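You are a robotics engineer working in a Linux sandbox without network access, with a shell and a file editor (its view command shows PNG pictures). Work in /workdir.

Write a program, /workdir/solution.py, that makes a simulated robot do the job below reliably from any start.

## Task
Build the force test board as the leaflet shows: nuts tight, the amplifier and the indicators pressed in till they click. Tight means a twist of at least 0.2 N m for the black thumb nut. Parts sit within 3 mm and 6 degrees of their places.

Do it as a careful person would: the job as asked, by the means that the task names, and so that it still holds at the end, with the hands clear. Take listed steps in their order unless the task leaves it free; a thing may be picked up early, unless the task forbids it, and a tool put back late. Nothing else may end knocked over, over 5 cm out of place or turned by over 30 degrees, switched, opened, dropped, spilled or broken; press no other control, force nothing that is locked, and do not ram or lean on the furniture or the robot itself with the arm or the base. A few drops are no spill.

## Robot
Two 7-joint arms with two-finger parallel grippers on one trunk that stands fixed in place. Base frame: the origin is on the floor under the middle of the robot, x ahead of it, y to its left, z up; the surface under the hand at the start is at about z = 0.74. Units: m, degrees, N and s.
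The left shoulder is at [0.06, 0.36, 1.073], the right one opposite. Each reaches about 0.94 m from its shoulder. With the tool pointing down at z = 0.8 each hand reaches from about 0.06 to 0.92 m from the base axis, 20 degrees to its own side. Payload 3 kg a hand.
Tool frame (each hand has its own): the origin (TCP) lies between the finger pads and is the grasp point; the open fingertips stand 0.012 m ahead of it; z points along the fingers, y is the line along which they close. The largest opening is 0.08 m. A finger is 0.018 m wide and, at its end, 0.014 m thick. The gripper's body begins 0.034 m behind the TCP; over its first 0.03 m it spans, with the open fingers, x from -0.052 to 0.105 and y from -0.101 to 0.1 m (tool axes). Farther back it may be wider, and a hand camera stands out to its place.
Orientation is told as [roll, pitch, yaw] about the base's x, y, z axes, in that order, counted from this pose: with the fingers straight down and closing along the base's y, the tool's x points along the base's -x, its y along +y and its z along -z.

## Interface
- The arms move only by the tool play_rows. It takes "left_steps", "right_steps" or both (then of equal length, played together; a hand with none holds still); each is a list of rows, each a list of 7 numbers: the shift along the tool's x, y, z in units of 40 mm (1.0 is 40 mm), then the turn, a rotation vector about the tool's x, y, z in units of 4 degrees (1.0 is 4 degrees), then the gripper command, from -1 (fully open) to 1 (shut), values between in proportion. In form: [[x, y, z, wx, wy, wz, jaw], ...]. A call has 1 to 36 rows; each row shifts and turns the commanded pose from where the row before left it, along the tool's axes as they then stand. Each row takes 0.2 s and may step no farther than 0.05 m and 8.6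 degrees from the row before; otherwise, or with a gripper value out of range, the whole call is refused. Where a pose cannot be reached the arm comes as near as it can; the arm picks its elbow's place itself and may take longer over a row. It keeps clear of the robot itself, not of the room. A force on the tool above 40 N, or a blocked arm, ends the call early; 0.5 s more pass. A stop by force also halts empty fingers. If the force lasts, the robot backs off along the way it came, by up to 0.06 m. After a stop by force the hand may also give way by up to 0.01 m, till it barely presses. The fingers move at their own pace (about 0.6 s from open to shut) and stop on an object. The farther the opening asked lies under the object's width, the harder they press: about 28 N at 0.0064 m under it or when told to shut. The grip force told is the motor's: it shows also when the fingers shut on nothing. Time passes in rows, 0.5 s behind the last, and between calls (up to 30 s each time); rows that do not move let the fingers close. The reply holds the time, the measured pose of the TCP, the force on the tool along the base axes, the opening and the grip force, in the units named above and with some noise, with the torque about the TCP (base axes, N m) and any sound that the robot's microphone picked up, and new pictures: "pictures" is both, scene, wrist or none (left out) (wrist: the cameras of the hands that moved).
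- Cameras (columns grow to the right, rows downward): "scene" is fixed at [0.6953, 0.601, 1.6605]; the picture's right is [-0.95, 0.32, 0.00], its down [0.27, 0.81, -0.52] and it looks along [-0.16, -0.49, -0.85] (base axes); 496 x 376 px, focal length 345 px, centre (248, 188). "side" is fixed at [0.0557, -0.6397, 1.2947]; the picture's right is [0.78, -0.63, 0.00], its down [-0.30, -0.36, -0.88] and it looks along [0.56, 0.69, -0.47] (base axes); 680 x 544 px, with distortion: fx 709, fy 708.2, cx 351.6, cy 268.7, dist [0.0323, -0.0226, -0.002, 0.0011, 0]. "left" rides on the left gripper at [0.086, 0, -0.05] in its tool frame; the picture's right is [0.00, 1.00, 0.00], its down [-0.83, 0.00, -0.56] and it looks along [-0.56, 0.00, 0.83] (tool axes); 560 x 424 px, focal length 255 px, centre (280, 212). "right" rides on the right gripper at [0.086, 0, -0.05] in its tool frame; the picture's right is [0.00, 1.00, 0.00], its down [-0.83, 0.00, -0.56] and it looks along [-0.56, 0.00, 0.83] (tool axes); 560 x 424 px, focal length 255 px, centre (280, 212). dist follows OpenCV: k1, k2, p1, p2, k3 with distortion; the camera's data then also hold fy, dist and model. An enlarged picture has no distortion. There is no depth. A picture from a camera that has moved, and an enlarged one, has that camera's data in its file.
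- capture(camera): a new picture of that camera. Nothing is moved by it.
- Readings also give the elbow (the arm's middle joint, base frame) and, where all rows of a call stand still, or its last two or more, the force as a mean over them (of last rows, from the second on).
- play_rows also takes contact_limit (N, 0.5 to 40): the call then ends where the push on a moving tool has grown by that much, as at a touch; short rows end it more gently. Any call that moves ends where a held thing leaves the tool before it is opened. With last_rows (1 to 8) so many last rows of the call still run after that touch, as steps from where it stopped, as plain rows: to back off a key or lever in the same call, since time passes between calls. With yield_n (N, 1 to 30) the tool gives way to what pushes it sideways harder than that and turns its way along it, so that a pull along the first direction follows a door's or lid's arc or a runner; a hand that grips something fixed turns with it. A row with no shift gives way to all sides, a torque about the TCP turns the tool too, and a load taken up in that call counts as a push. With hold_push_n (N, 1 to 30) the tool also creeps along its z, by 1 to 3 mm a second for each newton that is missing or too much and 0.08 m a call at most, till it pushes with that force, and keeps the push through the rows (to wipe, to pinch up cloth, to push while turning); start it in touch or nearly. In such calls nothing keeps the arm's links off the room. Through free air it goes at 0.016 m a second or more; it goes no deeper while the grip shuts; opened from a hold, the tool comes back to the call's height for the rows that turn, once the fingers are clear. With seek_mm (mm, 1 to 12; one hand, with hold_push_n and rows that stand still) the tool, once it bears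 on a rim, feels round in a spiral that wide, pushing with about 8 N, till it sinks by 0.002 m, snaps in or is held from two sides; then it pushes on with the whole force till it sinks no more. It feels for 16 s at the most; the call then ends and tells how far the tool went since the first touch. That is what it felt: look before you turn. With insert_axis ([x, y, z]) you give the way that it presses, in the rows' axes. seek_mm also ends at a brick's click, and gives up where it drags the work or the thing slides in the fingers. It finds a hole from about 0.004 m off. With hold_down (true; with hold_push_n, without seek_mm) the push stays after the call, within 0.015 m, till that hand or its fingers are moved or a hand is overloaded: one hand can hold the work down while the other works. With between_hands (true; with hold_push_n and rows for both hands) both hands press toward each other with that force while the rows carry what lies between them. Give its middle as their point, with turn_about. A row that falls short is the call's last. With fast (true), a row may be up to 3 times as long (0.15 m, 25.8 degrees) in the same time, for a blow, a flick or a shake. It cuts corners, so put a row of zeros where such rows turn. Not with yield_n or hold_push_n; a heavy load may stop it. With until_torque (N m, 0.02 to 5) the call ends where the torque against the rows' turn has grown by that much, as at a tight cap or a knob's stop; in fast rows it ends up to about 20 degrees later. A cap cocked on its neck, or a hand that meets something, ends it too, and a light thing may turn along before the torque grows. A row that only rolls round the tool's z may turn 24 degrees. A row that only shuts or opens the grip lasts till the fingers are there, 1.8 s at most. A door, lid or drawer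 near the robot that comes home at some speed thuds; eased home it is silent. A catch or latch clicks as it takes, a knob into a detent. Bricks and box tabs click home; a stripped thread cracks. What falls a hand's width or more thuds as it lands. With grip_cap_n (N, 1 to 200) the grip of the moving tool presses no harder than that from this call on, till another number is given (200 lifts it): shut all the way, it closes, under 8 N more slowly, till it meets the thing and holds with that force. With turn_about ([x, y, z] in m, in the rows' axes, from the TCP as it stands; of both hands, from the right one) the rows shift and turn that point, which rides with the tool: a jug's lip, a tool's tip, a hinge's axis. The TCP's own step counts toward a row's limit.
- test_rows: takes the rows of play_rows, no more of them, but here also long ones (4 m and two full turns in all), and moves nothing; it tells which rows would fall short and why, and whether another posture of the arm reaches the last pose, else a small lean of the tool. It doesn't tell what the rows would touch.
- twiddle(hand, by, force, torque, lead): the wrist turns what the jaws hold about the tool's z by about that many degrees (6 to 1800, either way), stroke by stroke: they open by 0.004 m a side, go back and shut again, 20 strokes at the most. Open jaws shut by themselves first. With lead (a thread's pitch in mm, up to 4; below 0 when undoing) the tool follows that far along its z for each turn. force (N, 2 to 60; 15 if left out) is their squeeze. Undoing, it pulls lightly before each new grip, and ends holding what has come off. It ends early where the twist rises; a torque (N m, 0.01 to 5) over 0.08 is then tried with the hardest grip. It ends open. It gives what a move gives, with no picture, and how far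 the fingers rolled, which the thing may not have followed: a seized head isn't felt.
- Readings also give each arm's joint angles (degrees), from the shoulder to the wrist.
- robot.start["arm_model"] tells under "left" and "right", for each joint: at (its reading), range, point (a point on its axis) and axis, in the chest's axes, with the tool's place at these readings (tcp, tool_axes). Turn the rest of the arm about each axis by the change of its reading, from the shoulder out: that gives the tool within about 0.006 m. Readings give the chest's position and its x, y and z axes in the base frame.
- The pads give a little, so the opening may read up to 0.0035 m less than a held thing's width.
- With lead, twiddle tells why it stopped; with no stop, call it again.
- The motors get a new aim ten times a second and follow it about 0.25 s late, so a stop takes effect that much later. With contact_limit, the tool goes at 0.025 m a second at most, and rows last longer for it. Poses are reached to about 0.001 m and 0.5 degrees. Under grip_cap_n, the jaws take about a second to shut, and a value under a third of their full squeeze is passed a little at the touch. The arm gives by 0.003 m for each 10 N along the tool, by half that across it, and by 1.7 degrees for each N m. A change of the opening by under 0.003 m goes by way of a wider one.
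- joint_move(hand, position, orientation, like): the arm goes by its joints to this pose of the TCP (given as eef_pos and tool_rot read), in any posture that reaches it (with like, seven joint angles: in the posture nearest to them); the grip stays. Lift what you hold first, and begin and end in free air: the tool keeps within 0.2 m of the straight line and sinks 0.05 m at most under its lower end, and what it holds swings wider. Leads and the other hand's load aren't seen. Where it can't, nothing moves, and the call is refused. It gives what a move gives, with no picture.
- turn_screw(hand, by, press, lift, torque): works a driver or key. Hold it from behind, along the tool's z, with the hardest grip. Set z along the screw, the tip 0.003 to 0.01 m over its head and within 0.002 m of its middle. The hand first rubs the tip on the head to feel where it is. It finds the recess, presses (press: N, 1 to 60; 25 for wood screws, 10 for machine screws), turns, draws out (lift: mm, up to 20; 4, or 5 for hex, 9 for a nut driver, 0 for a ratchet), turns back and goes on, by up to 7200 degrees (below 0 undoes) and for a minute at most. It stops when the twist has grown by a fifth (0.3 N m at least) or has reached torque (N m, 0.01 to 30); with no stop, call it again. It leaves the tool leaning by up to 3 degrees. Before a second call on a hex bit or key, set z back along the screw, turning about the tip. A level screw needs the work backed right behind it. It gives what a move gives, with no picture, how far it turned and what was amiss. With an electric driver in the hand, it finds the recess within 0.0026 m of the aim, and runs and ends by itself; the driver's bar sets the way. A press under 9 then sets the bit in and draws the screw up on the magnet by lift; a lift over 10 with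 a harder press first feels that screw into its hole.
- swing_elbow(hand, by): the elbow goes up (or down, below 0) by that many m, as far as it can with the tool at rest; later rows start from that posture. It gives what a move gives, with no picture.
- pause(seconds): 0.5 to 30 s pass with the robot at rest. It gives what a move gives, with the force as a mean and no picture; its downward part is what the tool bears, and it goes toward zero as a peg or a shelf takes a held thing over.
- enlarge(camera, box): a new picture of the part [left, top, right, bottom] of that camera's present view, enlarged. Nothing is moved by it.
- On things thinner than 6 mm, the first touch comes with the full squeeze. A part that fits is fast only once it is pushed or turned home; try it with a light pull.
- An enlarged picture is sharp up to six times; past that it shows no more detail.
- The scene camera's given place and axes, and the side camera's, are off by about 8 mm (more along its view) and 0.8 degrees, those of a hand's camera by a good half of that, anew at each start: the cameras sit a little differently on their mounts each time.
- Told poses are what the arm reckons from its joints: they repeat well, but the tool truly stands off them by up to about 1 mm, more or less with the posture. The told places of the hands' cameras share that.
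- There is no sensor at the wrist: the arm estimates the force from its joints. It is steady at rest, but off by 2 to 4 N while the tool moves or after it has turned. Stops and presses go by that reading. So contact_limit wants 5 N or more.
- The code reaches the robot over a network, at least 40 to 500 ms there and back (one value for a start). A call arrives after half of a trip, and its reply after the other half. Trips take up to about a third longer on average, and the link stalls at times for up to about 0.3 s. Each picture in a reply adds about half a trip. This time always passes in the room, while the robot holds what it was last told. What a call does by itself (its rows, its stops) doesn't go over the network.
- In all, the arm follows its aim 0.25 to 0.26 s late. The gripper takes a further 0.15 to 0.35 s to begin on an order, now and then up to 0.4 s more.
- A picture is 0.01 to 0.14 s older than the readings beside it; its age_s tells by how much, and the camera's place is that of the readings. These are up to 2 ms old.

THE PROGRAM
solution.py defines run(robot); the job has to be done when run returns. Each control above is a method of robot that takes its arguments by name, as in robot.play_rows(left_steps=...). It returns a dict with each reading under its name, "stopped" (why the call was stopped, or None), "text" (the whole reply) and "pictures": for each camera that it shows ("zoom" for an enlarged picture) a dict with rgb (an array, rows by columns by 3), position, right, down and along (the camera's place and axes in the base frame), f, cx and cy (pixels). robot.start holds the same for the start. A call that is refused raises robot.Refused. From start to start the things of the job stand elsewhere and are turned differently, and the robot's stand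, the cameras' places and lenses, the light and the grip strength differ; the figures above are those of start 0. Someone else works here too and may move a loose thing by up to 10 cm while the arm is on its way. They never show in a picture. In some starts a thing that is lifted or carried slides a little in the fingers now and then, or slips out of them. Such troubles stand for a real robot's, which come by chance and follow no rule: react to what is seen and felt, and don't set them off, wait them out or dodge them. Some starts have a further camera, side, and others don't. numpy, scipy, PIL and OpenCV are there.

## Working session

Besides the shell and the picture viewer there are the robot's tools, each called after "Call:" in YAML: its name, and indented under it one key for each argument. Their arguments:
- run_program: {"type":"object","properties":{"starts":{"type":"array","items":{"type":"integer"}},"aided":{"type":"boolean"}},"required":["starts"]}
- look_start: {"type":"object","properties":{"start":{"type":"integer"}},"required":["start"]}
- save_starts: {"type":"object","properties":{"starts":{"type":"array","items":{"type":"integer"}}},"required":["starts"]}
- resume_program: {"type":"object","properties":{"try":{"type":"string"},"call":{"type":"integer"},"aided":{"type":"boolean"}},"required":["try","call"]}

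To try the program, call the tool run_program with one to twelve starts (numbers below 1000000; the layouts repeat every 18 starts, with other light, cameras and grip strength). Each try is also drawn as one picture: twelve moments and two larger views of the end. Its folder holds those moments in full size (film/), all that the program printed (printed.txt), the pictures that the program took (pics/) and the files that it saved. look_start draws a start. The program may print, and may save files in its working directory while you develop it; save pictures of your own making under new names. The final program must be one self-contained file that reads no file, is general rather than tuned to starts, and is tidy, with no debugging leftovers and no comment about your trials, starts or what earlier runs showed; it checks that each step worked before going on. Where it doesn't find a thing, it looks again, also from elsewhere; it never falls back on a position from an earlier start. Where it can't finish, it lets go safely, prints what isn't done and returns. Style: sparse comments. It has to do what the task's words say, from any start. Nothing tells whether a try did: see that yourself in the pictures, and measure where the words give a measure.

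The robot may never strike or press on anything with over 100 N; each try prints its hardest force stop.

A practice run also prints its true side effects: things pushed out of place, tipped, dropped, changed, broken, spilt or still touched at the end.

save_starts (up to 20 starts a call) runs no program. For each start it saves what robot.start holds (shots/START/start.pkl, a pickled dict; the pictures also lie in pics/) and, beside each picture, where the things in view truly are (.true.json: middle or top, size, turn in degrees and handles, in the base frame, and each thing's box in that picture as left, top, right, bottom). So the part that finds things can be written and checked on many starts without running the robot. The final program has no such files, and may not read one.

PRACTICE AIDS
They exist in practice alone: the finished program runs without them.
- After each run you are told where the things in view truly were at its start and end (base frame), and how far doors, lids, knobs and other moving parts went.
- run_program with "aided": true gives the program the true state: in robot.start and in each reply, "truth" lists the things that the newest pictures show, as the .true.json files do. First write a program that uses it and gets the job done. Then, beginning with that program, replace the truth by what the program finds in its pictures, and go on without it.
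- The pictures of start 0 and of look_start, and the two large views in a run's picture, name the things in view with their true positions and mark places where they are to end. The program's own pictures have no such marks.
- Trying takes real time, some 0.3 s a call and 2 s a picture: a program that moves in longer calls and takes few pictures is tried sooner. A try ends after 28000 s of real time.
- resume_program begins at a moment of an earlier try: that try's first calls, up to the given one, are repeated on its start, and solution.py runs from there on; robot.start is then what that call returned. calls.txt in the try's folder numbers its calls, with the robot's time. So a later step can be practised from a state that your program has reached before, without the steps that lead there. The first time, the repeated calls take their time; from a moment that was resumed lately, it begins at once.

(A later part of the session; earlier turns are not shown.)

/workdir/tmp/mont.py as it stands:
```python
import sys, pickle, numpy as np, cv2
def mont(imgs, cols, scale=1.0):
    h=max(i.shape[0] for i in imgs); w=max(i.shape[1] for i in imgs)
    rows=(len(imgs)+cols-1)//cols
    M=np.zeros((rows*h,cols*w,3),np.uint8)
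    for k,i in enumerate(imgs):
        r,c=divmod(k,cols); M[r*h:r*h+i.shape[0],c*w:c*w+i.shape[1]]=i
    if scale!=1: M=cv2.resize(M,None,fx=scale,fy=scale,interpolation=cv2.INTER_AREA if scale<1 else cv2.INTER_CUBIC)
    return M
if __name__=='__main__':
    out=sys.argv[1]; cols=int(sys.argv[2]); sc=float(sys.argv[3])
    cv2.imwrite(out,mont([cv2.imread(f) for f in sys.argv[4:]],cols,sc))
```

```bash
cd /workdir && cat src/d_world.py src/f_plan.py
```

```text
# ---------------------------------------------------------------- the kit and the room round it

class Kind:
    """A kind of part; all in mm.

    The fingers hold it on its band of heights, across one of its widths (by the tool's yaw). Over the base its middle
    first meets the board at the height touch, may be let go at entry, and ends at seat.
    """

    def __init__(self, name, shape, tint, band, widths, places, touch, entry, seat, turns=24, flips=False):
        self.name, self.shape, self.tint, self.band, self.widths = name, shape, tint, band, widths
        self.seats = [at(x, y, seat) for x, y in places]
        self.touch, self.entry = (touch - seat) * MM, (entry - seat) * MM
        self.round, self.flips = turns > 2, flips
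        self.radius = float(norm(shape.points).max())
        spins = np.array([turn(EY, flip) @ turn(UP, 360 / turns * k) for flip in (0, 180)[:1 + flips] for k in range(turns)])
        self.likenesses = Pose(np.zeros((len(spins), 3)), spins)


AMPLIFIER = Kind("amplifier", AMPLIFIER_SHAPE, "green", (-4, 12), {90: 29.5, 0: 51.5}, [(0, 0)], 22, 19, 15.5, turns=2)
DAMPER = Kind("rubber damper", DAMPER_SHAPE, "black", (-4.5, 4.5), {0: 38}, STUDS, 67.5, 52, 6.5, flips=True)
CELL = Kind("load cell", CELL_SHAPE, "blue", (-7.5, 7.5), {0: 34}, STUDS, 70.5, 54, 19.5, flips=True)
SPACER = Kind("brass spacer", SPACER_SHAPE, "brass", (-4.1, 4.1), {0: 24}, STUDS, 67, 52, 32, flips=True)
PANEL = Kind("panel", PANEL_SHAPE, None, (-4, 4), {90: 55, -90: 55}, [(0, 0)], 66.5, 44, 40.5, turns=1)
NUT = Kind("thumb nut", NUT_SHAPE, "black", (-2.6, 6.6), {0: 27.4}, STUDS, 69.5, 61, 51.5)
GREEN_LAMP = Kind("green indicator", LAMP_SHAPE, "green", (-3.5, 6), {0: 14}, LAMP_HOLES[:1], 55.5, 52.5, 48)
RED_LAMP = Kind("red indicator", LAMP_SHAPE, "red", (-3.5, 6), {0: 14}, LAMP_HOLES[1:], 55.5, 52.5, 48)
SMALL_KINDS = AMPLIFIER, DAMPER, CELL, SPACER, NUT, GREEN_LAMP, RED_LAMP

Part = namedtuple("Part", "kind pose score")

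TABLE_LEVEL, TRAY_LEVEL = -20.5, -10.5
PANEL_REST = at(125, 0, 5.5)
LEAFLET_LEAN = turn(EY, 28.5)


def slab(x, y, half_x, half_y, top):
    return np.array([(x + a * half_x, y + b * half_y, top) for a in (-1, 1) for b in (-1, 1)]) * MM


def post(x, y, radius, top):
    return (spokes(12) * radius + vec(x, y, top)) * MM


TRAY_SOLIDS = [slab(45, 0, 130, 389, TRAY_LEVEL), slab(-10, -193.5, 12, 26, -2.5), slab(0, 0, 15, 133, 0),
               *(slab(0, y, 48, 10, 0) for y in (-100, 100)),
               *(slab(125, y, 27, 10, 1.5) for y in (-68, 68)),
               *(post(104.3, -174.4 - 42.6 * k, 10, -0.5) for k in range(5)),
               *(post(-10, y, 3, -5) for y in (-338, -273.5)),
               *(post(x, y, 3, -5) for x in (-5, 100.5) for y in (190, 265, 335))]
BASE_SOLIDS = [slab(0, 0, 40, 125, 1.5), slab(0, 0, 12, 26, 9.5), *(post(x, y, 4, 62.5) for x, y in STUDS)]
FENCE_SOLIDS = [slab(0, y, 450, 100, 230) for y in (-680, 680)]


def leaflet_solids(foot):
    steps = np.arange(0, 340, 3)
    return [foot.map(slab(x + 100, 0, 100, 211, z + 2)) for x, z in zip(steps * LEAFLET_LEAN[0, 2], (steps + 3) * LEAFLET_LEAN[2, 2])]


def skin(x, y, z, spacing):
    """Points on the faces of the box with these ranges (mm)."""
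    axes = [np.linspace(*span, int(np.ceil(abs(span[1] - span[0]) / spacing)) + 1) for span in (x, y, z)]
    grid = np.stack(np.meshgrid(*axes, indexing="ij"), -1)
    outside = np.ones(grid.shape[:3], bool)
    outside[1:-1, 1:-1, 1:-1] = False
    return grid[outside] * MM


def finger_points(inner, outer):
    """The room that the fingers sweep between two openings."""
    a, b = inner / 2 / MM, outer / 2 / MM
    one = np.vstack([skin((-9, 9), (a, b + 14.5), (-5.5, 12), 6), skin((-10.5, 10.5), (a + 8, b + 26), (-34, -5.5), 8)])
    return np.vstack([one, one * vec(1, -1, 1)])


BODY_POINTS = np.vstack([skin((-15, 15), (-102, 102), (-40, -34), 14), skin((-20, 20), (-102, 102), (-51, -50), 14),
                         skin((-27, 27), (-102, 102), (-112, -66), 18), skin((-53, -30), (-32, 32), (-83, -45), 14),
                         skin((28, 80), (-6, 6), (-95, -76), 14),
                         skin((-12, 12), (-12, 12), (-12, 12), 12) @ turn(EY, -34).T + vec(93, 0, -66) * MM,
                         *((spokes(18) * 48 - z * UP) * MM for z in range(112, 260, 18))])


class Terrain:
    """The heights of things round the board, on a millimetre grid."""

    def __init__(self, corner, height):
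        self.corner, self.height, self.widened = corner, height, {}

    @staticmethod
    def table(board):
        return Terrain(board.p[:2] - vec(0.45, 0.7), np.full((900, 1400), board.p[2] + TABLE_LEVEL * MM, np.float32))

    def plus(self, solids):
        height = self.height.copy()
        for points in solids:
            cells = np.clip(np.rint((points[:, :2] - self.corner) / MM), 0, np.array(height.shape) - 1).astype(np.int32)
            (x0, y0), (x1, y1) = cells.min(0), cells.max(0) + 1
            cover = np.zeros((x1 - x0, y1 - y0), np.float32)
            cv2.fillConvexPoly(cover, cv2.convexHull(np.int32(cells[:, ::-1] - (y0, x0))), float(points[:, 2].max()))
            np.maximum(height[x0:x1, y0:y1], cover, out=height[x0:x1, y0:y1])
        return Terrain(self.corner, height)

    def holds(self, place):
        """Whether that place lies in the part of the table that the hands work on."""
        return bool(np.all(np.abs(place[:2] - self.corner - vec(0.47, 0.7)) < vec(0.32, 0.56)))

    def above(self, points, margin=0):
        """How far the points lie over the highest thing within that margin (mm) of them."""
        if margin not in self.widened:
            self.widened[margin] = cv2.dilate(self.height, np.ones((2 * margin + 1,) * 2, np.uint8))
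        x, y = (np.clip(((points[..., k] - self.corner[k]) / MM + 0.5).astype(np.int32), 0, self.height.shape[k] - 1)
                for k in (0, 1))
        return points[..., 2] - self.widened[margin][x, y]

    def gaps(self, poses, points, *margins):
        """For each margin and pose, the least height of these points of the tool over the terrain."""
        gaps = np.empty((len(margins), len(poses.p)))
        for first in range(0, len(poses.p), 200):
            placed = poses.take(slice(first, first + 200)).map(points)
            gaps[:, first:first + 200] = [self.above(placed, margin).min(1) for margin in margins]
        return gaps

    def crowding(self, poses, fingers):
        """0 for a hand with room round it, more where it is tight, infinite where it would touch."""
        cost = np.full(len(poses.p), np.inf)
        close, wide = self.gaps(poses, fingers, 2, 7) / MM
        free = np.flatnonzero(close > 1.8)
        body_close, body_wide = self.gaps(poses.take(free), BODY_POINTS, 7, 18) / MM
        tight = (0.6 * np.clip(3.5 - close[free], 0, 2) + 0.25 * np.clip(1.8 - wide[free], 0, 5)
                 + 0.2 * np.clip(10 - body_close, 0, 8) + 0.05 * np.clip(12 - body_wide, 0, 25))
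        cost[free] = np.where(body_close > 3, tight, np.inf)
        return cost

    def airy(self, poses, points):
        """Whether the tool, with these points beside its body, keeps well away from everything."""
        return self.gaps(poses, np.vstack([points, BODY_POINTS]), 18)[0] > 15 * MM

    def rest(self, shape, pose):
        """That pose, lowered or raised till the shape rests on the terrain."""
        return pose.shifted(UP * (0.3 * MM - self.above(pose.map(shape.points)).min()))

    def first_hit(self, eye, ray, lift):
        """Where a ray comes down to that height over the terrain."""
        points = eye + np.arange(0.05, 0.8, 2 * MM)[:, None] * ray
        return points[np.argmax(self.above(points) < lift)]


# ---------------------------------------------------------------- planning

FINGER_GAP = 9 * MM
Grasps = namedtuple("Grasps", "poses widths costs")
Move = namedtuple("Move", "arm hold width source targets")


@lru_cache
def grasps(kind):
    """The tool's poses in the part's frame at which the pads get a fair hold on its band."""
    low, high = kind.band
    line = np.linspace(low - high, high - low, 40)[:, None] / 2 * UP
    rows = []
    for (yaw, width), pitch in itertools.product(kind.widths.items(), (-53, -49, -45, -41, -30, -20, -10, 0, 10, 20, 30, 41, 45, 49)):
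        R = tool_axes(yaw, pitch)
        for x, z in itertools.product(range(-8, 9, 2) if abs(pitch) > 40 else (-4, 0, 4), np.arange(3, 17, 1.5)):
            local = line @ R + vec(x, 0, z)
            bite = (high - low) * np.mean((np.abs(local[:, 0]) < 8) & (np.abs(local[:, 2] - 3.2) < 8))
            if bite > 3:
                cost = 0.4 * (min(high - low, 10) - min(bite, 10)) + (pitch / 40) ** 2 + 0.1 * abs(x) + 0.02 * abs(z - 6) + width / 50
                rows.append((Pose(((low + high) / 2 * UP - R @ vec(x, 0, z)) * MM, R), width * MM, cost))
    poses, widths, costs = zip(*rows)
    return Grasps(Pose.stack(poses), np.array(widths), np.array(costs))


def alike(kind, poses):
    """All the poses in which such a part looks as in these."""
    both = Pose.stack(poses).take(np.s_[:, None]) @ kind.likenesses
    return Pose(both.p.reshape(-1, 3), both.R.reshape(-1, 3, 3))


def awkwardness(arms, terrain, poses, options):
    """For each arm, each of the part's poses and each grasp, what speaks against having the hand there."""
    tools = poses.take(np.s_[:, None]) @ options.poses
    costs = np.full((len(arms), *tools.p.shape[:2]), np.inf)
    for width in set(options.widths):
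        chosen = (options.widths == width) & (tools.axis[..., 2] < -0.5) & (np.abs(tools.R[..., 2, 1]) < 0.55)
        strains = np.array([arm.strain(tools.take(chosen)) for arm in arms])
        reached = np.isfinite(strains).any(0)
        chosen[chosen] = reached
        costs[:, chosen] = strains[:, reached] + terrain.crowding(tools.take(chosen), finger_points(width, width + FINGER_GAP))
    return costs + 0.5 * tools.R[..., 2, 1] ** 2


def resting_places(kind, terrain, tray):
    """Poses in which a part can be laid down on the way: upright or on its side, on free ground that both arms reach."""
    poses = []
    for x, level, ys in ((-160, TABLE_LEVEL, range(-330, 331, 30)), (-62, TRAY_LEVEL, [*range(-350, -170, 30), *range(180, 360, 30)])):
        spots = [spot for spot in tray.map([vec(x, y, level) * MM for y in ys]) if terrain.above(spot, 35) > -MM]
        for spot in sorted(spots, key=lambda spot: abs(spot[1]))[:1]:
            for tilt, yaw in itertools.product((0, 90), range(0, 360, 30)):
                if yaw == 0 or tilt and not kind.flips and kind is not PANEL or not kind.round and not tilt:
                    poses.append(terrain.rest(kind.shape, Pose(spot, turn(UP, yaw) @ turn(EY, tilt))))
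    return poses


def plan_move(arms, terrain, tray, part, goals, noise):
    """The best way to bring the part to one of the goals, or else to a resting place from which it can get there."""
    kind, options = part.kind, grasps(part.kind)
    sources = alike(kind, [part.pose])
    picks = awkwardness(arms, terrain, sources, options)
    picks += np.array([0.5 * arm.parked + 0.15 * arm.travel_time(sources.take(np.s_[:, None]) @ options.poses) for arm in arms])
    start = picks.min(1) + options.costs + noise.random(picks.shape[::2]) * noise.level
    finish = awkwardness(arms, terrain, alike(kind, goals), options).min(1)
    total, targets = start + finish, goals
    if total.min() > 12:
        places = resting_places(kind, terrain, tray)
        drops = [[place, terrain.rest(kind.shape, place @ at(0, 0, 0, turn(EY, 10)))][:1 + (place.axis[2] < 0.5)] for place in places]
        ups = [awkwardness(arms, terrain, alike(kind, [place]), options).min(1) + options.costs + 4 for place in places]
        downs = [awkwardness(arms, terrain, alike(kind, poses), options).min(1) for poses in drops]
        onward = [(up + finish).min() for up in ups]
        onward = [min(direct, *((up + down).min() + rest for down, rest in zip(downs, onward))) for up, direct in zip(ups, onward)]
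        for poses, down, rest in zip(drops, downs, onward):
            if (start + down).min() + rest < total.min():
                total, targets = start + down + rest, poses
    if not np.isfinite(total.min()):
        raise Trouble(f"no room for the fingers round the {kind.name}")
    a, g = np.unravel_index(total.argmin(), total.shape)
    return Move(arms[a], options.poses.take(g), options.widths[g], sources.take(picks[a, :, g].argmin()), targets)


def viewpoints(arm, terrain, points, distance, count, turned=False):
    """Tool poses that show the points from several sides; turned ones also differ in how the hand is turned."""
    centre = points.mean(0)
    axes = np.array([tool_axes(yaw, pitch) for yaw in range(0, 360, 15) for pitch in range(-20, 41, 10)])
    spots = np.array(list(itertools.product(np.linspace(-0.7, 0.7, 7), (-0.5, -0.2, 0.08), [1])))
    rays = (unit(spots) @ CAMERA.R.T @ axes.swapaxes(1, 2)).reshape(-1, 3)
    R, off_axis = np.repeat(axes, len(spots), 0), np.tile(norm(np.abs(spots[:, :2]) - (0.3, 0.15)), len(axes))
    for away in (distance, 1.25 * distance, 1.5 * distance):
        tools = Pose(centre - away * rays - R @ CAMERA.p, R)
        local = (tools @ CAMERA).inverse().map(points)
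        pixels = PICTURE_SIZE / 2 + arm.focal * local[..., :2] / local[..., 2:]
        sight = centre - np.linspace(0.035, away, 20)[:, None] * rays[:, None]
        cost = arm.strain(tools) + 2 * off_axis ** 2 + ((angle(rays, -UP) - 33) / 18) ** 2
        good = np.flatnonzero(np.isfinite(cost) & ((pixels > 15) & (pixels < (545, 282))).all((1, 2))
                              & (terrain.above(sight, 7).min(1) > 0) & (tools.p[:, 2] < 1.08))
        good = good[terrain.airy(tools.take(good), OPEN_FINGERS)]
        if len(good) and angle(rays[good], rays[good].mean(0)).max() > 20:
            break
    if not len(good):
        raise Trouble("no place to look from")
    tools, rays, cost = tools.take(good), rays[good], cost[good]
    chosen = [np.argmin(cost + 0.4 * arm.travel_time(tools))]
    while len(chosen) < count:
        apart = np.min([angle(rays, rays[k]) for k in chosen], 0)
        twist = np.min([angle_apart(tools.R, tools.R[k]) + angle(tools.axis, tools.axis[k]) for k in chosen], 0)
        chosen.append(np.argmin(cost + 0.3 * np.maximum(40 - apart, 0) + (-0.05 if turned else 0.06) * np.minimum(twist, 110)))
    return [tools.take(k) for k in chosen]
```

```bash
cd /workdir && cat src/e_see.py; cat dev/data.py dev/log.py dev/t_plan.py
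```

```text
# ---------------------------------------------------------------- finding the parts

LEAFLET_PRINT = np.array([(0, -215, 12), (0, 215, 12), (0, 215, 345), (0, -215, 345)]) * MM
OPEN_FINGERS = finger_points(0.08, 0.08)
LEAST_TINT = {"red": 0.25, "green": 0.25, "brass": 0.15, "blue": 0.02, "black": 0.2}


def tint_mask(view, tint):
    r, g, b = cv2.split(np.log(cv2.GaussianBlur(view.rgb, (0, 0), 0.8).astype(np.float32) + 12))
    red, blue = r - g, b - (r + g) / 2
    if tint == "black":
        light = (r + g + b) / 3
        size = int(0.05 * view.f / 0.25) | 1
        dark = cv2.morphologyEx(light, cv2.MORPH_BLACKHAT, np.ones((size, size), np.uint8))
        return (dark > 0.3) & (light < np.percentile(light[::4, ::4], 75) - 0.95) & (np.hypot(red, blue) < 0.3)
    return {"red": red > 0.5, "green": (red < -0.3) & (blue < 0.2), "brass": (blue < -0.4) & (np.abs(red - 0.15) < 0.25),
            "blue": blue > 0.36, "any": np.hypot(red, blue - 0.05) > 0.27}[tint]


def outline(view, *clouds, grow=0):
    """The pixels that these convex clouds of points cover."""
    mask = np.zeros(view.rgb.shape[:2], np.uint8)
    for points in clouds:
        pixels = np.clip(view.project(points), -5000, 5000)
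        cv2.fillConvexPoly(mask, cv2.convexHull(np.int32(np.rint(pixels))), 1)
    return cv2.dilate(mask, np.ones((2 * grow + 1,) * 2, np.uint8)) > 0


def own_fingers(view):
    return outline(view, *np.split(view.tool.map(OPEN_FINGERS), 2), grow=4)


def large_patches(view, mask):
    _, labels, stats, _ = cv2.connectedComponentsWithStats(np.uint8(mask))
    return mask & (stats[:, cv2.CC_STAT_AREA] > 2600)[labels]


def shows(view, mask, points):
    """Whether the points fall on the picture, and on the mask."""
    pixels = np.rint(view.project(points))
    inside = view.inside(pixels)
    u, v = np.moveaxis(np.where(inside[..., None], pixels, 0).astype(np.int32), -1, 0)
    return inside, inside & mask[v, u]


def find_leaflet(views, tray):
    """The middle of the foot of the leaflet, which leans behind the tray."""
    guesses = [tray @ at(x, y, TABLE_LEVEL, turn(UP, yaw) @ LEAFLET_LEAN)
               for x in range(195, 260, 8) for y in range(-110, 111, 10) for yaw in range(-6, 7, 4)]
    best = fit(LEAFLET_SHAPE, views, guesses, stiffness((30, 30, 0.5), (0.3, 0.3, 5)), fine=1.0)[0]
    if best.score < 0.5:
        raise Trouble("the leaflet doesn't show")
    return Pose(best.pose.p, best.pose.R @ LEAFLET_LEAN.T)


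def tall_things(views, tray):
    """Columns round the large coloured things beside the tray, carved out by all the views."""
    solids = []
    masks = [(large_patches(view, tint_mask(view, "any")), own_fingers(view)) for view in views]
    for sign in (-1, 1):
        grid = np.mgrid[-250:250:5, 400:590:5, 40:270:10].transpose(1, 2, 3, 0) * vec(1, sign, 1)
        points = tray.map(grid * MM)
        votes, free = np.zeros(grid.shape[:3], int), np.zeros(grid.shape[:3], bool)
        for view, (coloured, hidden) in zip(views, masks):
            seen, taken = shows(view, ndimage.binary_closing(np.pad(coloured, 4, "edge"), iterations=3)[4:-4, 4:-4], points)
            votes += taken
            free |= seen & ~taken & ~shows(view, hidden, points)[1]
        tops = (grid[..., 2] * ((votes > 1) & ~free)).max(2)
        solids += [tray.map(slab(*grid[i, j, 0, :2], 3, 3, tops[i, j] + 10)) for i, j in zip(*np.nonzero(tops))]
    return solids


def sightings(view, tint, ground, leaflet):
    """Places where the view shows a patch of that tint, with the patches' sizes."""
    mask = tint_mask(view, tint) & ~own_fingers(view) & ~outline(view, leaflet.map(LEAFLET_PRINT @ LEAFLET_LEAN.T))
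    if tint == "black":
        share = cv2.GaussianBlur(np.float32(mask), (0, 0), 5)
        mask = (share > 0.5) & (share > cv2.dilate(share, np.ones((15, 15), np.uint8)) - 0.08)
    else:
        mask &= ~large_patches(view, mask)
    _, _, stats, centres = cv2.connectedComponentsWithStats(np.uint8(mask))
    for area, centre in zip(stats[1:, cv2.CC_STAT_AREA], centres[1:]):
        ray = view.rays(centre)
        place = ground.first_hit(view.eye.p, ray, 8 * MM)
        if area >= 10 and view.inside(centre, 6) and ground.holds(place):
            yield place + (tint == "blue") * 12 * MM * square_to(ray, UP), np.sqrt(area) / view.scale(place)


def guesses(kind, pose):
    if kind is PANEL:
        return jostled(pose, 4, 2, 40)
    tilts = [rotation(way * np.radians(tilt)) for tilt in range(0, 91 if kind.flips else 181, 30)
             for way in spokes(max(1, round(11 * np.sin(np.radians(tilt)))))]
    if kind.round:
        return [Pose(pose.p + 0.45 * kind.radius * way, R) for R in tilts for way in (*spokes(5), 0 * UP)]
    return [Pose(pose.p, R @ turn(UP, yaw)) for R in tilts for yaw in range(0, 180, 22)]


def jostled(pose, shift, spin, count):
    """The pose and some others round it, about that many mm and degrees off."""
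    steps = np.random.default_rng(0).normal(size=(count, 2, 3))
    return [pose] + [Pose(pose.p + shift * MM * a, rotation(np.radians(spin) * b) @ pose.R) for a, b in steps]


def squared(kind, pose):
    """The same pose of a round part with its y axis level."""
    return pose @ at(0, 0, 0, turn(UP, heading(pose.R[2]))) if kind.round else pose


def levelled(pose):
    """The nearest pose with one of the axes upright."""
    k = np.argmax(np.abs(pose.R[2]))
    return Pose(pose.p, rotation(swing(pose.R[:, k] * np.sign(pose.R[2, k]), UP)) @ pose.R)


def tint_share(kind, views, pose):
    masks = ((tint_mask(view, kind.tint), outline(view, pose.map(kind.shape.points))) for view in views)
    return max((tinted & covered).sum() / (covered.sum() + 1) for tinted, covered in masks)


def recognise(kind, views, near, ground):
    """The likeliest pose of such a part lying near that one; its score is 0 if the tint is wrong."""
    def rating(found):
        hover = ground.above(found.pose.map(kind.shape.points)).min() / MM
        return found.score - 0.025 * np.clip(abs(hover) - 2, 0, 6)

    fits = fit(kind.shape, views, guesses(kind, near), stiffness(30, 90), fine=0.45)
    again = [pose for found in fits[::2] for pose in jostled(found.pose, 1.2, 10, 6)]
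    best = max(fits + fit(kind.shape, views, again, stiffness(30, 90), reach=2.5, fine=0.45), key=rating)
    pose = squared(kind, best.pose)
    if angle_apart(levelled(pose).R, pose.R) < 12:
        level = fit(kind.shape, views, [levelled(pose)], stiffness(3, (0.01, 0.01, 5)), reach=2, fine=0.45)[0]
        if level.score > best.score - 0.15:
            resting = ground.rest(kind.shape, level.pose)
            pose = resting if norm(resting.p - level.pose.p) < 2.5 * MM else level.pose
    tinted = kind.tint is None or tint_share(kind, views, pose) > LEAST_TINT[kind.tint]
    return Part(kind, pose, rating(best) * tinted)


def find_parts(views, ground, leaflet):
    """All that may be a loose part in these wide views, the likeliest first."""
    hidden, parts = [own_fingers(view) for view in views], []
    for tint in LEAST_TINT:
        seen = [found for view in views for found in sightings(view, tint, ground, leaflet)]
        while seen:
            near = [norm(place - seen[0][0]) < 16 * MM for place, _ in seen]
            place, size = (np.median(column, 0) for column in zip(*itertools.compress(seen, near)))
            seen = [found for found, taken in zip(seen, near) if not taken]
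            good = [view for view, mask in zip(views, hidden) if np.subtract(*np.int8(shows(view, mask, place)))]
            good = sorted(good, key=lambda view: -view.scale(place))[:4]
            kinds = [kind for kind in SMALL_KINDS if kind.tint == tint and (tint != "green" or kind.round == (size < 24 * MM))]
            parts += [recognise(kind, good, Pose(place, np.eye(3)), ground) for kind in kinds if good]
    return distinct(part for part in parts if part.score > 0.25)


def distinct(parts):
    kept = []
    for part in sorted(parts, key=lambda part: -part.score):
        if all(norm(part.pose.p - other.pose.p) > 1.2 * min(part.kind.radius, other.kind.radius) for other in kept):
            kept.append(part)
    return kept
import sys,glob,json,pickle,os; sys.path.insert(0,'/workdir/src'); sys.path.insert(0,'/workdir/tmp')
import numpy as np, cv2
from mont import mont
def loadpic(path):
    path=path.replace('.png','')
    j=json.load(open(path+'.json')); j['rgb']=cv2.imread(path+'.png')[:,:,::-1].copy(); return j
def loadrun(r):
    D=pickle.load(open(r+'/D.pkl','rb')); fs=[f for f in sorted(glob.glob(r+'/pics/*.png')) if '/000_' not in f]
    assert len(fs)==len(D),(len(fs),len(D))
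    for d,f in zip(D,fs): d['pic']=loadpic(f); d['file']=f; d.setdefault('side','')
    return D
def lib():
    import types
    m=types.ModuleType('S'); src=''.join(open(f).read() for f in sorted(glob.glob('/workdir/src/[a-z]_*.py')))
    open('/workdir/tmp/S.py','w').write(src); import importlib; return importlib.import_module('S')
def true(s): return json.load(open(f'/workdir/shots/{s%18}/pics/000_scene.true.json'))['things']
def trueB(s): return np.array([o for o in true(s) if o['name']=='force board base'][0]['centre'])
def draw(S,view,shape,pose,im=None,edges=False):
    if im is None:
        im=view.rgb[:,:,::-1].copy()
        if edges:
            im=np.uint8(255*(im/255.)**0.6)
            for (x,y),s in zip(view.edges.pixels,view.edges.strength): im[int(round(y))%im.shape[0],int(round(x))%im.shape[1]]=(255*s,255*s,0)
    m=S.matches(shape,view,pose.p[None],pose.R[None]); px=view.project(pose.map(shape.points[m.piece]))
    for p,g in zip(px,m.gap): cv2.circle(im,tuple(np.int32(p*16)),30,(0,255,0) if g<0.0005 else (0,0,255),-1,cv2.LINE_AA,4)
    return im

def mounts(r):
    out={}
    for side,l in zip(('left','right'),[l for l in open(r+'/log.txt') if l.startswith('CAL')]): out[side]=np.array(json.loads(l[4:l.index(']')+1]))
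    return out
R10=sorted(glob.glob('/workdir/runs/010_start*'))

def mk(S,d,m=np.zeros(6)): return S.View(d['pic'],d['pose'][0],m)
import builtins, pickle, time
_F=open('log.txt','w')
def dbg(*a):
    builtins.print(*[np.round(x,4).tolist() if isinstance(x,np.ndarray) else (round(float(x),4) if isinstance(x,(float,np.floating)) else x) for x in a],file=_F,flush=True)
def truth(rep,name=None):
    return [o for o in rep['truth'] if name in (None,o['name'])]
def extra(rep):
    return [l for l in rep['text'].split('\n') if not l.startswith(('left_','right_','chest','time','left j','right j','stops so far'))]
import sys,time,types; sys.path.insert(0,'/workdir/dev')
from data import *
S=lib(); np.set_printoptions(precision=1,suppress=True,linewidth=200)
from S import *
print({k.name:len(grasps(k).costs) for k in (*SMALL_KINDS,PANEL)})
class N: level=0; random=staticmethod(np.zeros)
for s in map(int,sys.argv[1:]):
    rb=types.SimpleNamespace(start=pickle.load(open(f'/workdir/shots/{s}/start.pkl','rb'))); arms=[Arm(rb,'left'),Arm(rb,'right')]
    B=trueB(s); B[2]=.7605; tray=Pose(B,np.eye(3))
    room=Terrain.table(tray).plus([tray.map(x) for x in TRAY_SOLIDS+BASE_SOLIDS+FENCE_SOLIDS+[slab(10,-520,70,55,220)]]+leaflet_solids(tray@at(215,0,TABLE_LEVEL)))
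    parts=[]
    for o in true(s):
        K=[k for k in (*SMALL_KINDS,PANEL) if k.name in o['name']]
        if not K: continue
        K=K[0]; c=np.array(o['centre']); t=o['tilt']
        Rs=[rotation(w*np.radians(t))@turn(UP,o['yaw']+90) for w in spokes(24)]
        if K is AMPLIFIER and t==90: Rs=[turn(UP,o['yaw']+90)@turn(EY,90)]
        R=min(Rs,key=lambda R:abs(room.above(Pose(c,R).map(K.shape.points)).min())+np.random.rand()*1e-4)
        parts.append(Part(K,squared(K,Pose(c,R)),1))
    built=[]
    for K in (AMPLIFIER,DAMPER,CELL,SPACER,PANEL,NUT,GREEN_LAMP,RED_LAMP):
        seats=[tray@q for q in K.seats]
        for p in sorted([p for p in parts if p.kind is K],key=lambda p:p.pose.axis[2]):
            parts=[q for q in parts if q is not p]; T=room.plus([q.pose.map(q.kind.shape.points) for q in parts]+built); t=time.time(); out=[]
            goals=[q.shifted(UP*K.entry) for q in seats]; first=p
            for leg in range(4):
                try: m=plan_move(arms,T,tray,p,goals,N)
                except Trouble as e: out.append('FAIL'); break
                tool=m.source@m.hold; out.append('%s w%.0f pitch %.0f tilt %.0f at%s'%(m.arm.side[0],m.width*1e3,np.degrees(np.arcsin(m.hold.R[2,0])),angle(tool.axis,-UP),m.hold.inverse().p[::2]*1e3))
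                if m.targets is goals: break
                p=Part(K,squared(K,m.targets[0]),1); out.append('-> %s t%.0f'%(np.int32((p.pose.p-B)*1e3),angle(p.pose.axis,UP)))
            if len(out)>1 or 'FAIL' in out or angle(first.pose.axis,UP)>40 or 'pitch 0 ' not in out[0].replace('-0 ','0 ') or len(sys.argv)<3: print(s,K.name,np.int32((first.pose.p-B)*1e3),'t%.0f h%.0f'%(angle(first.pose.axis,UP),heading(first.pose.axis)),'%.1fs'%(time.time()-t),*out,sep=' | ')
            built.append(seats.pop().map(K.shape.points))
```

```bash
cd /workdir && time python3 dev/t_plan.py 0 1 2 3 4 5 6 7 8 9 10 11 12 13 14 15 16 17 2>&1 | cut -c1-230; cat dev/ex5.py | head -90
```

```text
{'amplifier': 1326, 'rubber damper': 563, 'load cell': 647, 'brass spacer': 544, 'thumb nut': 563, 'green indicator': 565, 'red indicator': 565, 'panel': 1016}
0 | amplifier | [-101 -358   -8] | t28 h165 | 0.2s | l w52 pitch 10 tilt 18 at[-0.7 12.9]
0 | rubber damper | [-100   55  -10] | t17 h180 | 1.1s | r w38 pitch 20 tilt 3 at[-4.  6.]
0 | rubber damper | [-102 -102  -10] | t16 h165 | 0.7s | r w38 pitch 20 tilt 6 at[0. 9.]
0 | load cell | [-42 265  -2] | t0 h0 | 1.3s | l w34 pitch 10 tilt 10 at[-0.  9.]
0 | brass spacer | [ 12 156  -6] | t0 h0 | 1.0s | l w24 pitch 10 tilt 10 at[-4. 12.]
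0 | green indicator | [ 75 -80   0] | t0 h0 | 0.5s | l w14 pitch 10 tilt 10 at[-0.2  8.7]
0 | red indicator | [ 227 -208  -13] | t90 h90 | 3.6s | FAIL
0 | red indicator | [ 117 -426   -9] | t0 h0 | 0.4s | r w14 pitch 10 tilt 10 at[-0.2  8.7]
1 | amplifier | [  51 -422   -8] | t0 h0 | 4.2s | r w30 pitch 45 tilt 45 at[-8.8 10.3] | -> [-160 -120   -7] t0 | l w30 pitch 10 tilt 10 at[-0.7  9.9]
1 | rubber damper | [-91  43  -8] | t24 h180 | 0.9s | r w38 pitch 10 tilt 34 at[-0.  9.]
1 | load cell | [190 250  -7] | t19 h15 | 1.0s | l w34 pitch -30 tilt 16 at[4. 9.]
1 | brass spacer | [215 393 -16] | t0 h0 | 0.5s | l w24 pitch -10 tilt 10 at[-0. 12.]
1 | thumb nut | [ 169 -288   -3] | t0 h0 | 0.9s | r w27 pitch -10 tilt 10 at[0.3 9.5]
1 | red indicator | [ -54 -445  -13] | t90 h180 | 3.5s | FAIL
1 | red indicator | [186  55 -13] | t90 h-60 | 3.4s | FAIL
1 | red indicator | [-102 -369   -9] | t0 h0 | 0.6s | r w14 pitch 10 tilt 10 at[-4.2  8.7]
2 | amplifier | [ -94 -317   -2] | t37 h-165 | 0.1s | r w52 pitch 41 tilt 17 at[-2.6 12. ]
2 | rubber damper | [-128  415  -15] | t0 h0 | 1.0s | l w38 pitch 10 tilt 10 at[ 0. 12.]
2 | rubber damper | [ 46 333  -5] | t0 h0 | 0.6s | l w38 pitch 20 tilt 20 at[-4. 12.]
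2 | load cell | [192 378 -12] | t0 h0 | 1.0s | l w34 pitch -10 tilt 10 at[4. 9.]
2 | load cell | [164 284  -2] | t0 h0 | 0.7s | l w34 pitch -20 tilt 20 at[4. 9.]
2 | thumb nut | [ -73 -397   -8] | t52 h-90 | 0.8s | r w27 pitch -53 tilt 1 at[3.6 8.7]
2 | thumb nut | [185 -19 -11] | t19 h-30 | 0.5s | r w27 pitch -30 tilt 16 at[ 5.  12.2]
2 | green indicator | [-63 -93   0] | t0 h0 | 0.4s | l w14 pitch -20 tilt 20 at[ 0.4 10.2]
2 | red indicator | [-141 -214  -13] | t90 h45 | 4.3s | r w14 pitch -53 tilt 37 at[-3.  11.3] | -> [-61 180  -3] t90 | r w14 pitch -41 tilt 49 at[-1.2 12.9]
2 | red indicator | [  34 -448  -13] | t90 h-165 | 3.2s | FAIL
2 | red indicator | [190 -83  -9] | t0 h0 | 0.3s | r w14 pitch -20 tilt 20 at[4.4 8.7]
3 | amplifier | [ -51 -232    1] | t0 h0 | 0.2s | r w30 pitch 10 tilt 10 at[-0.7 11.4]
3 | rubber damper | [-97 298  -9] | t19 h165 | 0.9s | l w38 pitch 41 tilt 23 at[-6.  9.]
3 | load cell | [ -9 239  -2] | t0 h0 | 1.2s | l w34 pitch 10 tilt 10 at[-0.  9.]
3 | brass spacer | [120 398 -10] | t33 h90 | 0.8s | l w24 pitch -30 tilt 3 at[4.  7.5]
3 | red indicator | [ 72 -95   0] | t0 h0 | 0.7s | r w14 pitch 10 tilt 10 at[-0.2  8.7]
3 | red indicator | [ 61 -58   0] | t0 h0 | 0.6s | r w14 pitch 10 tilt 10 at[-0.2  8.7]
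3 | red indicator | [ 186 -234   -9] | t0 h0 | 0.3s | r w14 pitch -20 tilt 20 at[4.4 8.7]
4 | amplifier | [  -1 -425   -8] | t0 h0 | 0.1s | r w52 pitch 45 tilt 45 at[-6.8 11.8]
4 | load cell | [106 396  -4] | t32 h90 | 1.1s | l w34 pitch -10 tilt 22 at[0.  7.5]
4 | load cell | [-61 222  -2] | t0 h0 | 0.8s | l w34 pitch 10 tilt 10 at[-0.  9.]
4 | thumb nut | [ 214 -304  -13] | t0 h0 | 0.9s | r w27 pitch -10 tilt 10 at[0.3 9.5]
4 | red indicator | [-190   26  -13] | t90 h-90 | 4.4s | l w14 pitch -45 tilt 45 at[-5.1  9.9] | -> [ -61 -200   -3] t90 | l w14 pitch -41 tilt 49 at[-1.2 12.9]
4 | red indicator | [-141 -376  -13] | t90 h-165 | 3.3s | FAIL
4 | red indicator | [184   4  -9] | t0 h0 | 0.5s | l w14 pitch -20 tilt 20 at[4.4 8.7]
5 | amplifier | [ -44 -178    1] | t0 h0 | 0.2s | l w30 pitch 10 tilt 10 at[-0.7 12.9]
5 | load cell | [  0 395  -4] | t34 h90 | 1.0s | l w34 pitch -10 tilt 24 at[0. 9.]
5 | load cell | [-89 246  -4] | t34 h180 | 0.6s | l w34 pitch 20 tilt 14 at[0. 9.]
5 | brass spacer | [178 427 -16] | t0 h0 | 0.8s | l w24 pitch -10 tilt 10 at[-0. 12.]
5 | thumb nut | [ 210 -383  -13] | t180 h-60 | 3.5s | FAIL
5 | red indicator | [   4 -439   -9] | t0 h0 | 1.0s | l w14 pitch -30 tilt 30 at[-3.4 13.1]
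5 | red indicator | [ 120 -313    0] | t0 h0 | 0.6s | r w14 pitch 20 tilt 20 at[-4.4 11.7]
5 | red indicator | [ -31 -404   -9] | t0 h0 | 0.4s | l w14 pitch -20 tilt 20 at[4.4 8.7]
6 | amplifier | [ -86 -264   -3] | t19 h-165 | 0.1s | l w30 pitch 10 tilt 9 at[-0.7  9.9]
6 | thumb nut | [ 141 -436  -13] | t0 h0 | 0.9s | r w27 pitch 10 tilt 10 at[-0.3  9.5]
6 | green indicator | [ 188 -262   -9] | t0 h0 | 0.3s | r w14 pitch -20 tilt 20 at[4.4 8.7]
6 | red indicator | [206 -15  -9] | t146 h75 | 4.2s | FAIL
6 | red indicator | [  95 -361    0] | t0 h0 | 1.0s | r w14 pitch 10 tilt 10 at[-4.2  8.7]
6 | red indicator | [ 155 -332    0] | t0 h0 | 0.7s | r w14 pitch -10 tilt 10 at[0.2 8.7]
6 | red indicator | [  10 -422   -9] | t0 h0 | 0.4s | r w14 pitch 45 tilt 45 at[-4.9  9.9]
7 | amplifier | [ 168 -219   -2] | t18 h-0 | 0.1s | r w30 pitch -10 tilt 8 at[-3.3 12.9]
7 | rubber damper | [-95 267  -9] | t20 h180 | 1.0s | l w38 pitch 41 tilt 21 at[-6.  9.]
7 | brass spacer | [-95 204  -8] | t90 h30 | 1.8s | FAIL
7 | brass spacer | [249 347 -16] | t0 h0 | 0.6s | l w24 pitch -10 tilt 10 at[-0. 12.]
7 | green indicator | [ 190 -148  -13] | t90 h-0 | 3.4s | FAIL
7 | red indicator | [  45 -434   -9] | t0 h0 | 0.6s | r w14 pitch 49 tilt 49 at[-8.9 11.3]
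8 | amplifier | [ -77 -173    1] | t0 h0 | 0.2s | r w30 pitch 10 tilt 10 at[-0.7  9.9]
8 | load cell | [ 78 398  -5] | t28 h75 | 1.7s | l w34 pitch -10 tilt 19 at[0. 9.]
8 | green indicator | [  43 -437   -9] | t0 h0 | 3.5s | FAIL
8 | red indicator | [  98 -441  -13] | t90 h-165 | 3.7s | FAIL
8 | red indicator | [-60 -10   0] | t0 h0 | 0.6s | r w14 pitch 10 tilt 10 at[-0.2  8.7]
9 | amplifier | [-111 -243   -8] | t28 h135 | 0.1s | l w52 pitch 30 tilt 2 at[-6. 14.]
9 | rubber damper | [ 97 393  -6] | t30 h90 | 1.0s | l w38 pitch -10 tilt 20 at[ 0.  10.5]
9 | rubber damper | [-110  291  -15] | t0 h0 | 0.6s | l w38 pitch 10 tilt 10 at[ 0. 12.]
9 | thumb nut | [ -95 -369  -10] | t19 h-135 | 1.2s | l w27 pitch -20 tilt 15 at[ 0.7 13.9]
9 | red indicator | [  -4 -351    0] | t0 h0 | 1.2s | r w14 pitch 10 tilt 10 at[-0.2  8.7]
9 | red indicator | [  19 -183    0] | t0 h0 | 0.7s | r w14 pitch 30 tilt 30 at[-4.6 10.1]
10 | amplifier | [  80 -261    1] | t28 h-0 | 0.1s | r w52 pitch -30 tilt 2 at[-2.  12.5]
10 | rubber damper | [-90 354  -7] | t26 h180 | 1.0s | l w38 pitch 41 tilt 15 at[-6.  9.]
10 | thumb nut | [ -24 -240   -3] | t0 h0 | 1.0s | r w27 pitch 10 tilt 10 at[-0.3  9.5]
10 | green indicator | [-194 -342  -13] | t90 h90 | 3.3s | r w14 pitch -45 tilt 45 at[-5.1  9.9] | -> [-61 180  -3] t90 | r w14 pitch -41 tilt 49 at[-1.2 12.9]
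10 | red indicator | [  69 -410   -9] | t0 h0 | 1.0s | r w14 pitch -10 tilt 10 at[0.2 8.7]
10 | red indicator | [  59 -115    0] | t0 h0 | 0.6s | r w14 pitch 10 tilt 10 at[ 3.8 10.2]
11 | amplifier | [-100 -382   -5] | t90 h28 | 9.7s | r w52 pitch -41 tilt 49 at[ 2.6 18. ] | -> [-160 -120   -5] t90 | r w52 pitch -41 tilt 49 at[ 6.6 16.5] | -> [ -61 -229    2] t0 | l w30 pitch 10 tilt 10 at[-0.7  9.9]
11 | rubber damper | [185 267  -9] | t21 h-0 | 1.0s | l w38 pitch -20 tilt 1 at[4. 6.]
11 | load cell | [-27 381  -2] | t0 h0 | 1.3s | l w34 pitch 10 tilt 10 at[-0.  9.]
11 | load cell | [-73 272  -2] | t0 h0 | 0.8s | l w34 pitch 10 tilt 10 at[-0.  9.]
11 | thumb nut | [ 183 -293   -8] | t48 h-0 | 0.9s | r w27 pitch -49 tilt 1 at[3.5 8.8]
11 | green indicator | [ -15 -411   -9] | t0 h0 | 0.5s | l w14 pitch -30 tilt 30 at[4.6 8.6]
11 | red indicator | [-66 -96   0] | t0 h0 | 1.0s | r w14 pitch 10 tilt 10 at[-0.2  8.7]
12 | amplifier | [ 179 -335   -3] | t19 h-30 | 0.1s | r w30 pitch -10 tilt 9 at[-3.3 12.9]
12 | rubber damper | [-88 -47  -7] | t28 h180 | 1.0s | r w38 pitch 10 tilt 18 at[ 4.  10.5]
12 | rubber damper | [-160  166  -15] | t0 h0 | 0.6s | l w38 pitch 10 tilt 10 at[ 0. 12.]
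12 | load cell | [-74 181  -2] | t0 h0 | 1.2s | l w34 pitch 10 tilt 10 at[-0.  9.]
12 | thumb nut | [ -42 -156   -3] | t0 h0 | 1.0s | l w27 pitch 20 tilt 20 at[-4.7  9.4]
12 | thumb nut | [ 128 -426  -13] | t0 h0 | 0.7s | r w27 pitch 10 tilt 10 at[-0.3  9.5]
12 | red indicator | [  77 -106    0] | t0 h0 | 1.2s | l w14 pitch 10 tilt 10 at[-0.2  8.7]
12 | red indicator | [  57 -349    0] | t0 h0 | 0.8s | l w14 pitch -10 tilt 10 at[0.2 8.7]
12 | red indicator | [  34 -405   -9] | t0 h0 | 0.4s | l w14 pitch -20 tilt 20 at[4.4 8.7]
13 | rubber damper | [-78 150  -5] | t0 h0 | 1.2s | l w38 pitch 10 tilt 10 at[ 0. 12.]
13 | rubber damper | [-70 218  -5] | t0 h0 | 0.7s | l w38 pitch 10 tilt 10 at[ 0. 12.]
13 | thumb nut | [  73 -427  -13] | t0 h0 | 1.0s | l w27 pitch -30 tilt 30 at[ 5.  10.7]
13 | thumb nut | [ 191 -256  -13] | t0 h0 | 0.6s | r w27 pitch 10 tilt 10 at[-4.3  9.5]
13 | red indicator | [   0 -437   -9] | t0 h0 | 0.7s | l w14 pitch -30 tilt 30 at[ 0.6 11.6]
13 | red indicator | [ -67 -418   -9] | t0 h0 | 0.5s | l w14 pitch -20 tilt 20 at[ 0.4 10.2]
14 | amplifier | [ -91 -403   -8] | t28 h45 | 5.0s | FAIL
14 | load cell | [-59 342  -2] | t0 h0 | 1.2s | l w34 pitch 10 tilt 10 at[-0.  9.]
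14 | load cell | [-103  167  -12] | t0 h0 | 0.7s | l w34 pitch 10 tilt 10 at[-4.  9.]
14 | brass spacer | [190 327 -16] | t0 h0 | 0.9s | l w24 pitch -10 tilt 10 at[ 4. 12.]
14 | thumb nut | [  -1 -441  -13] | t0 h0 | 3.5s | FAIL
14 | green indicator | [  50 -439   -9] | t0 h0 | 3.3s | FAIL
14 | red indicator | [ 71 -60   0] | t0 h0 | 0.8s | l w14 pitch 10 tilt 10 at[-0.2  8.7]
14 | red indicator | [ 188 -344   -9] | t0 h0 | 0.5s | r w14 pitch -10 tilt 10 at[4.2 8.7]
15 | amplifier | [ -85 -175   -3] | t20 h180 | 0.1s | l w30 pitch 20 tilt 4 at[-1.4 11.3]
15 | rubber damper | [-88  45  -7] | t29 h180 | 1.0s | r w38 pitch 10 tilt 19 at[ 4.  10.5]
15 | rubber damper | [ 34 165  -5] | t0 h0 | 0.6s | l w38 pitch 10 tilt 10 at[ 0. 12.]
15 | load cell | [189 333  -7] | t20 h-0 | 1.1s | l w34 pitch -20 tilt 0 at[4. 6.]
15 | load cell | [-102  190   -7] | t17 h165 | 0.7s | l w34 pitch 30 tilt 14 at[-0.   7.5]
15 | brass spacer | [218 273 -16] | t0 h0 | 0.6s | l w24 pitch -10 tilt 10 at[-0. 12.]
15 | green indicator | [  87 -432   -9] | t0 h0 | 0.5s | r w14 pitch 20 tilt 20 at[-0.4 10.2]
15 | red indicator | [190 -54  -9] | t0 h0 | 0.6s | l w14 pitch -20 tilt 20 at[4.4 8.7]
15 | red indicator | [ 223 -234   -9] | t0 h0 | 0.3s | r w14 pitch 30 tilt 30 at[-4.6  8.6]
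16 | amplifier | [ -21 -368    1] | t0 h0 | 0.2s | l w30 pitch 20 tilt 20 at[-1.4 11.3]
16 | rubber damper | [-113  198  -15] | t0 h0 | 1.0s | l w38 pitch 10 tilt 10 at[ 0. 12.]
16 | load cell | [  4 291  -2] | t0 h0 | 1.3s | l w34 pitch 10 tilt 10 at[-0.  9.]
16 | brass spacer | [185 105 -10] | t28 h15 | 1.0s | l w24 pitch -41 tilt 15 at[ 8. 12.]
16 | thumb nut | [ -46 -427  -13] | t0 h0 | 1.0s | l w27 pitch -20 tilt 20 at[-3.3 12.4]
16 | thumb nut | [-71 -87  -3] | t0 h0 | 0.6s | r w27 pitch -10 tilt 10 at[0.3 9.5]
16 | green indicator | [ 187 -177   -9] | t0 h0 | 0.4s | r w14 pitch -20 tilt 20 at[4.4 8.7]
16 | red indicator | [  25 -439   -9] | t0 h0 | 4.2s | FAIL
17 | amplifier | [  44 -411   -8] | t27 h-45 | 4.7s | FAIL
17 | load cell | [-53 191  -2] | t0 h0 | 0.8s | l w34 pitch 10 tilt 10 at[-0.  9.]
17 | thumb nut | [ 125 -430  -13] | t0 h0 | 0.9s | r w27 pitch 10 tilt 10 at[-0.3  9.5]
17 | thumb nut | [ -27 -428  -13] | t0 h0 | 3.4s | FAIL
17 | red indicator | [ -93 -121   -9] | t0 h0 | 0.8s | l w14 pitch -10 tilt 10 at[ 0.2 13.2]
17 | red indicator | [ 192 -159   -9] | t0 h0 | 0.3s | r w14 pitch -20 tilt 20 at[4.4 8.7]
def run(robot):
    T=robot.start
    L,Rr=Arm(robot,'left'),Arm(robot,'right')
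    park=lambda A:Pose(vec(0.40,A.sign*0.46,1.06),tool_axes(0))
    def tr(name):
        return truth(robot.capture(camera='scene'),name)
    def st(tag,A): dbg(tag,'t',A.reply['time'],A.pose.p,'F',A.force,'w',A.width,A.reply['stopped'],extra(A.reply))
    L.move(park(L)); Rr.move(park(Rr))
    B=np.array(truth(T,'force board base')[0]['centre']); B[2]=0
    def fresh(o):
        c=tr(o['name']); 
        return min(c,key=lambda k:norm(np.array(k['centre'])-o['centre'])) if c else o
    def pick(A,o,dz,yaw,w):
        for _ in range(3):
            p=np.array(o['centre']); A.set_opening(w)
            A.move(A.aim.at_height(max(0.9,A.aim.p[2])),Pose(vec(p[0],p[1],0.9),tool_axes(yaw)),Pose(p+[0,0,0.05],tool_axes(yaw)))
            A.hold(); c=truth(robot.capture(camera=A.side),o['name'])
            o2=min(c,key=lambda k:norm(np.array(k['centre'])-o['centre'])) if c else fresh(o)
            if norm(np.array(o2['centre'])-p)<0.002: break
            o=o2
        A.move(Pose(p+[0,0,dz],tool_axes(yaw)),contact_limit=10); A.grip(0); st('grip '+o['name'],A)
        A.move(A.aim.at_height(0.88))
    def held(A,name):
        A.hold(); c=truth(robot.capture(camera=A.side),name)
        c=c or tr(name)
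        if not c: dbg('  no truth'); return np.zeros(3),None
        o=min(c,key=lambda k:norm(np.array(k['centre'])-A.pose.p)); dbg('  held',o,A.pose.p)
        return np.array(o['centre'])-A.pose.p,o
    def over(A,p,yaw,name,z):
        A.move(Pose(vec(p[0],p[1],0.88),tool_axes(yaw)),Pose(vec(p[0],p[1],z),tool_axes(yaw)))
        d,o=held(A,name); A.move(Pose(vec(p[0]-d[0],p[1]-d[1],z),tool_axes(yaw))); return d,o
    all_=T['truth']
    amp=[o for o in all_ if 'amp' in o['name']][0]; dbg(amp)
    if amp['tilt']==0:
        A=Rr; pick(A,amp,0.010,wrap(amp['yaw']*2)/2,0.05)
        d,o=over(A,B,90,amp['name'],0.805)
        A.move(A.aim.at_height(0.775),contact_limit=6); st('amp down',A)
        for f in (5,10,15,20,28):
            A.hold(5,hold_push_n=f); st('amp push %d'%f,A); held(A,amp['name'])
            if A.heard('click'): break
        A.grip(0.045); A.move(A.aim.at_height(0.9)); A.move(park(A)); dbg(tr(amp['name']))
    A=L
    for name,w,dz in(('rubber damper',0.055,0.009),('load cell',0.05,0.006),('brass spacer',0.04,0.0095)):
        for s,o in zip((-1,1),[o for o in all_ if o['name']==name]):
            pick(A,o,dz,0,w); over(A,B+[0,s*0.095,0],0,name,0.845)
            ok=A.move(A.aim.at_height(0.815),contact_limit=8); st('ring',A)
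            if not ok and A.pose.p[2]>0.82: A.hold(2,hold_push_n=8,seek_mm=4); st('seek',A)
            A.grip(w); A.move(A.aim.at_height(0.9))
    o=truth(T,'white lamp panel')[0]; pick(A,o,0.002,-90,0.075)
    d,o=over(A,B,-90,o['name'],0.84)
    ok=A.move(A.aim.at_height(0.795),contact_limit=8); st('panel',A); held(A,o['name'])
    if A.pose.p[2]>0.81: A.hold(2,hold_push_n=8,seek_mm=4); st('seek',A); held(A,o['name'])
    A.grip(0.075); A.move(A.aim.at_height(0.9),park(A))
    dbg(truth(robot.capture(camera='scene')))
    A=Rr
    for s,o in zip((-1,1),[o for o in all_ if 'nut' in o['name']]):
        pick(A,o,0.0075,0,0.045); over(A,B+[0,s*0.095,0],0,o['name'],0.845)
        ok=A.move(A.aim.at_height(0.81),contact_limit=6); st('nut',A); held(A,o['name'])
        A.zoom(A.pose.p,0.03)
        for k in range(5):
            try: A.read(robot.twiddle(hand=A.side,by=1800,lead=1.25,torque=0.3)); A.aim=A.pose; st('twiddle',A); held(A,o['name'])
            except robot.Refused as e: dbg(e); break
            if 'twist' in A.reply['text']: break
        A.set_opening(0.045); A.hold(); A.move(A.aim.at_height(0.9))
    holes=[(-12,0),(-12,54),(12,27),(12,-27),(-12,-54)]
    inds=sorted([o for o in all_ if 'ind' in o['name']],key=lambda o:o['name'])
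    for h,o in zip(holes,inds):
        if o['tilt']: continue
        pick(A,o,0.009,90,0.03); over(A,B+vec(*h,0)*MM,90,o['name'],0.833)
        ok=A.move(A.aim.at_height(0.81),contact_limit=5); st('ind',A); held(A,o['name'])
        for f in (5,10,15,20,28):
            if A.heard('click'): break
            A.hold(5,hold_push_n=f); st('ind push %d'%f,A); c=A.heard('click'); held(A,o['name'])
            if c: break
        A.grip(0.03); A.move(A.aim.at_height(0.9))
    A.move(park(A))
    dbg(truth(robot.capture(camera='scene')))
real	4m19.906s
user	4m18.256s
sys	0m1.756s
```

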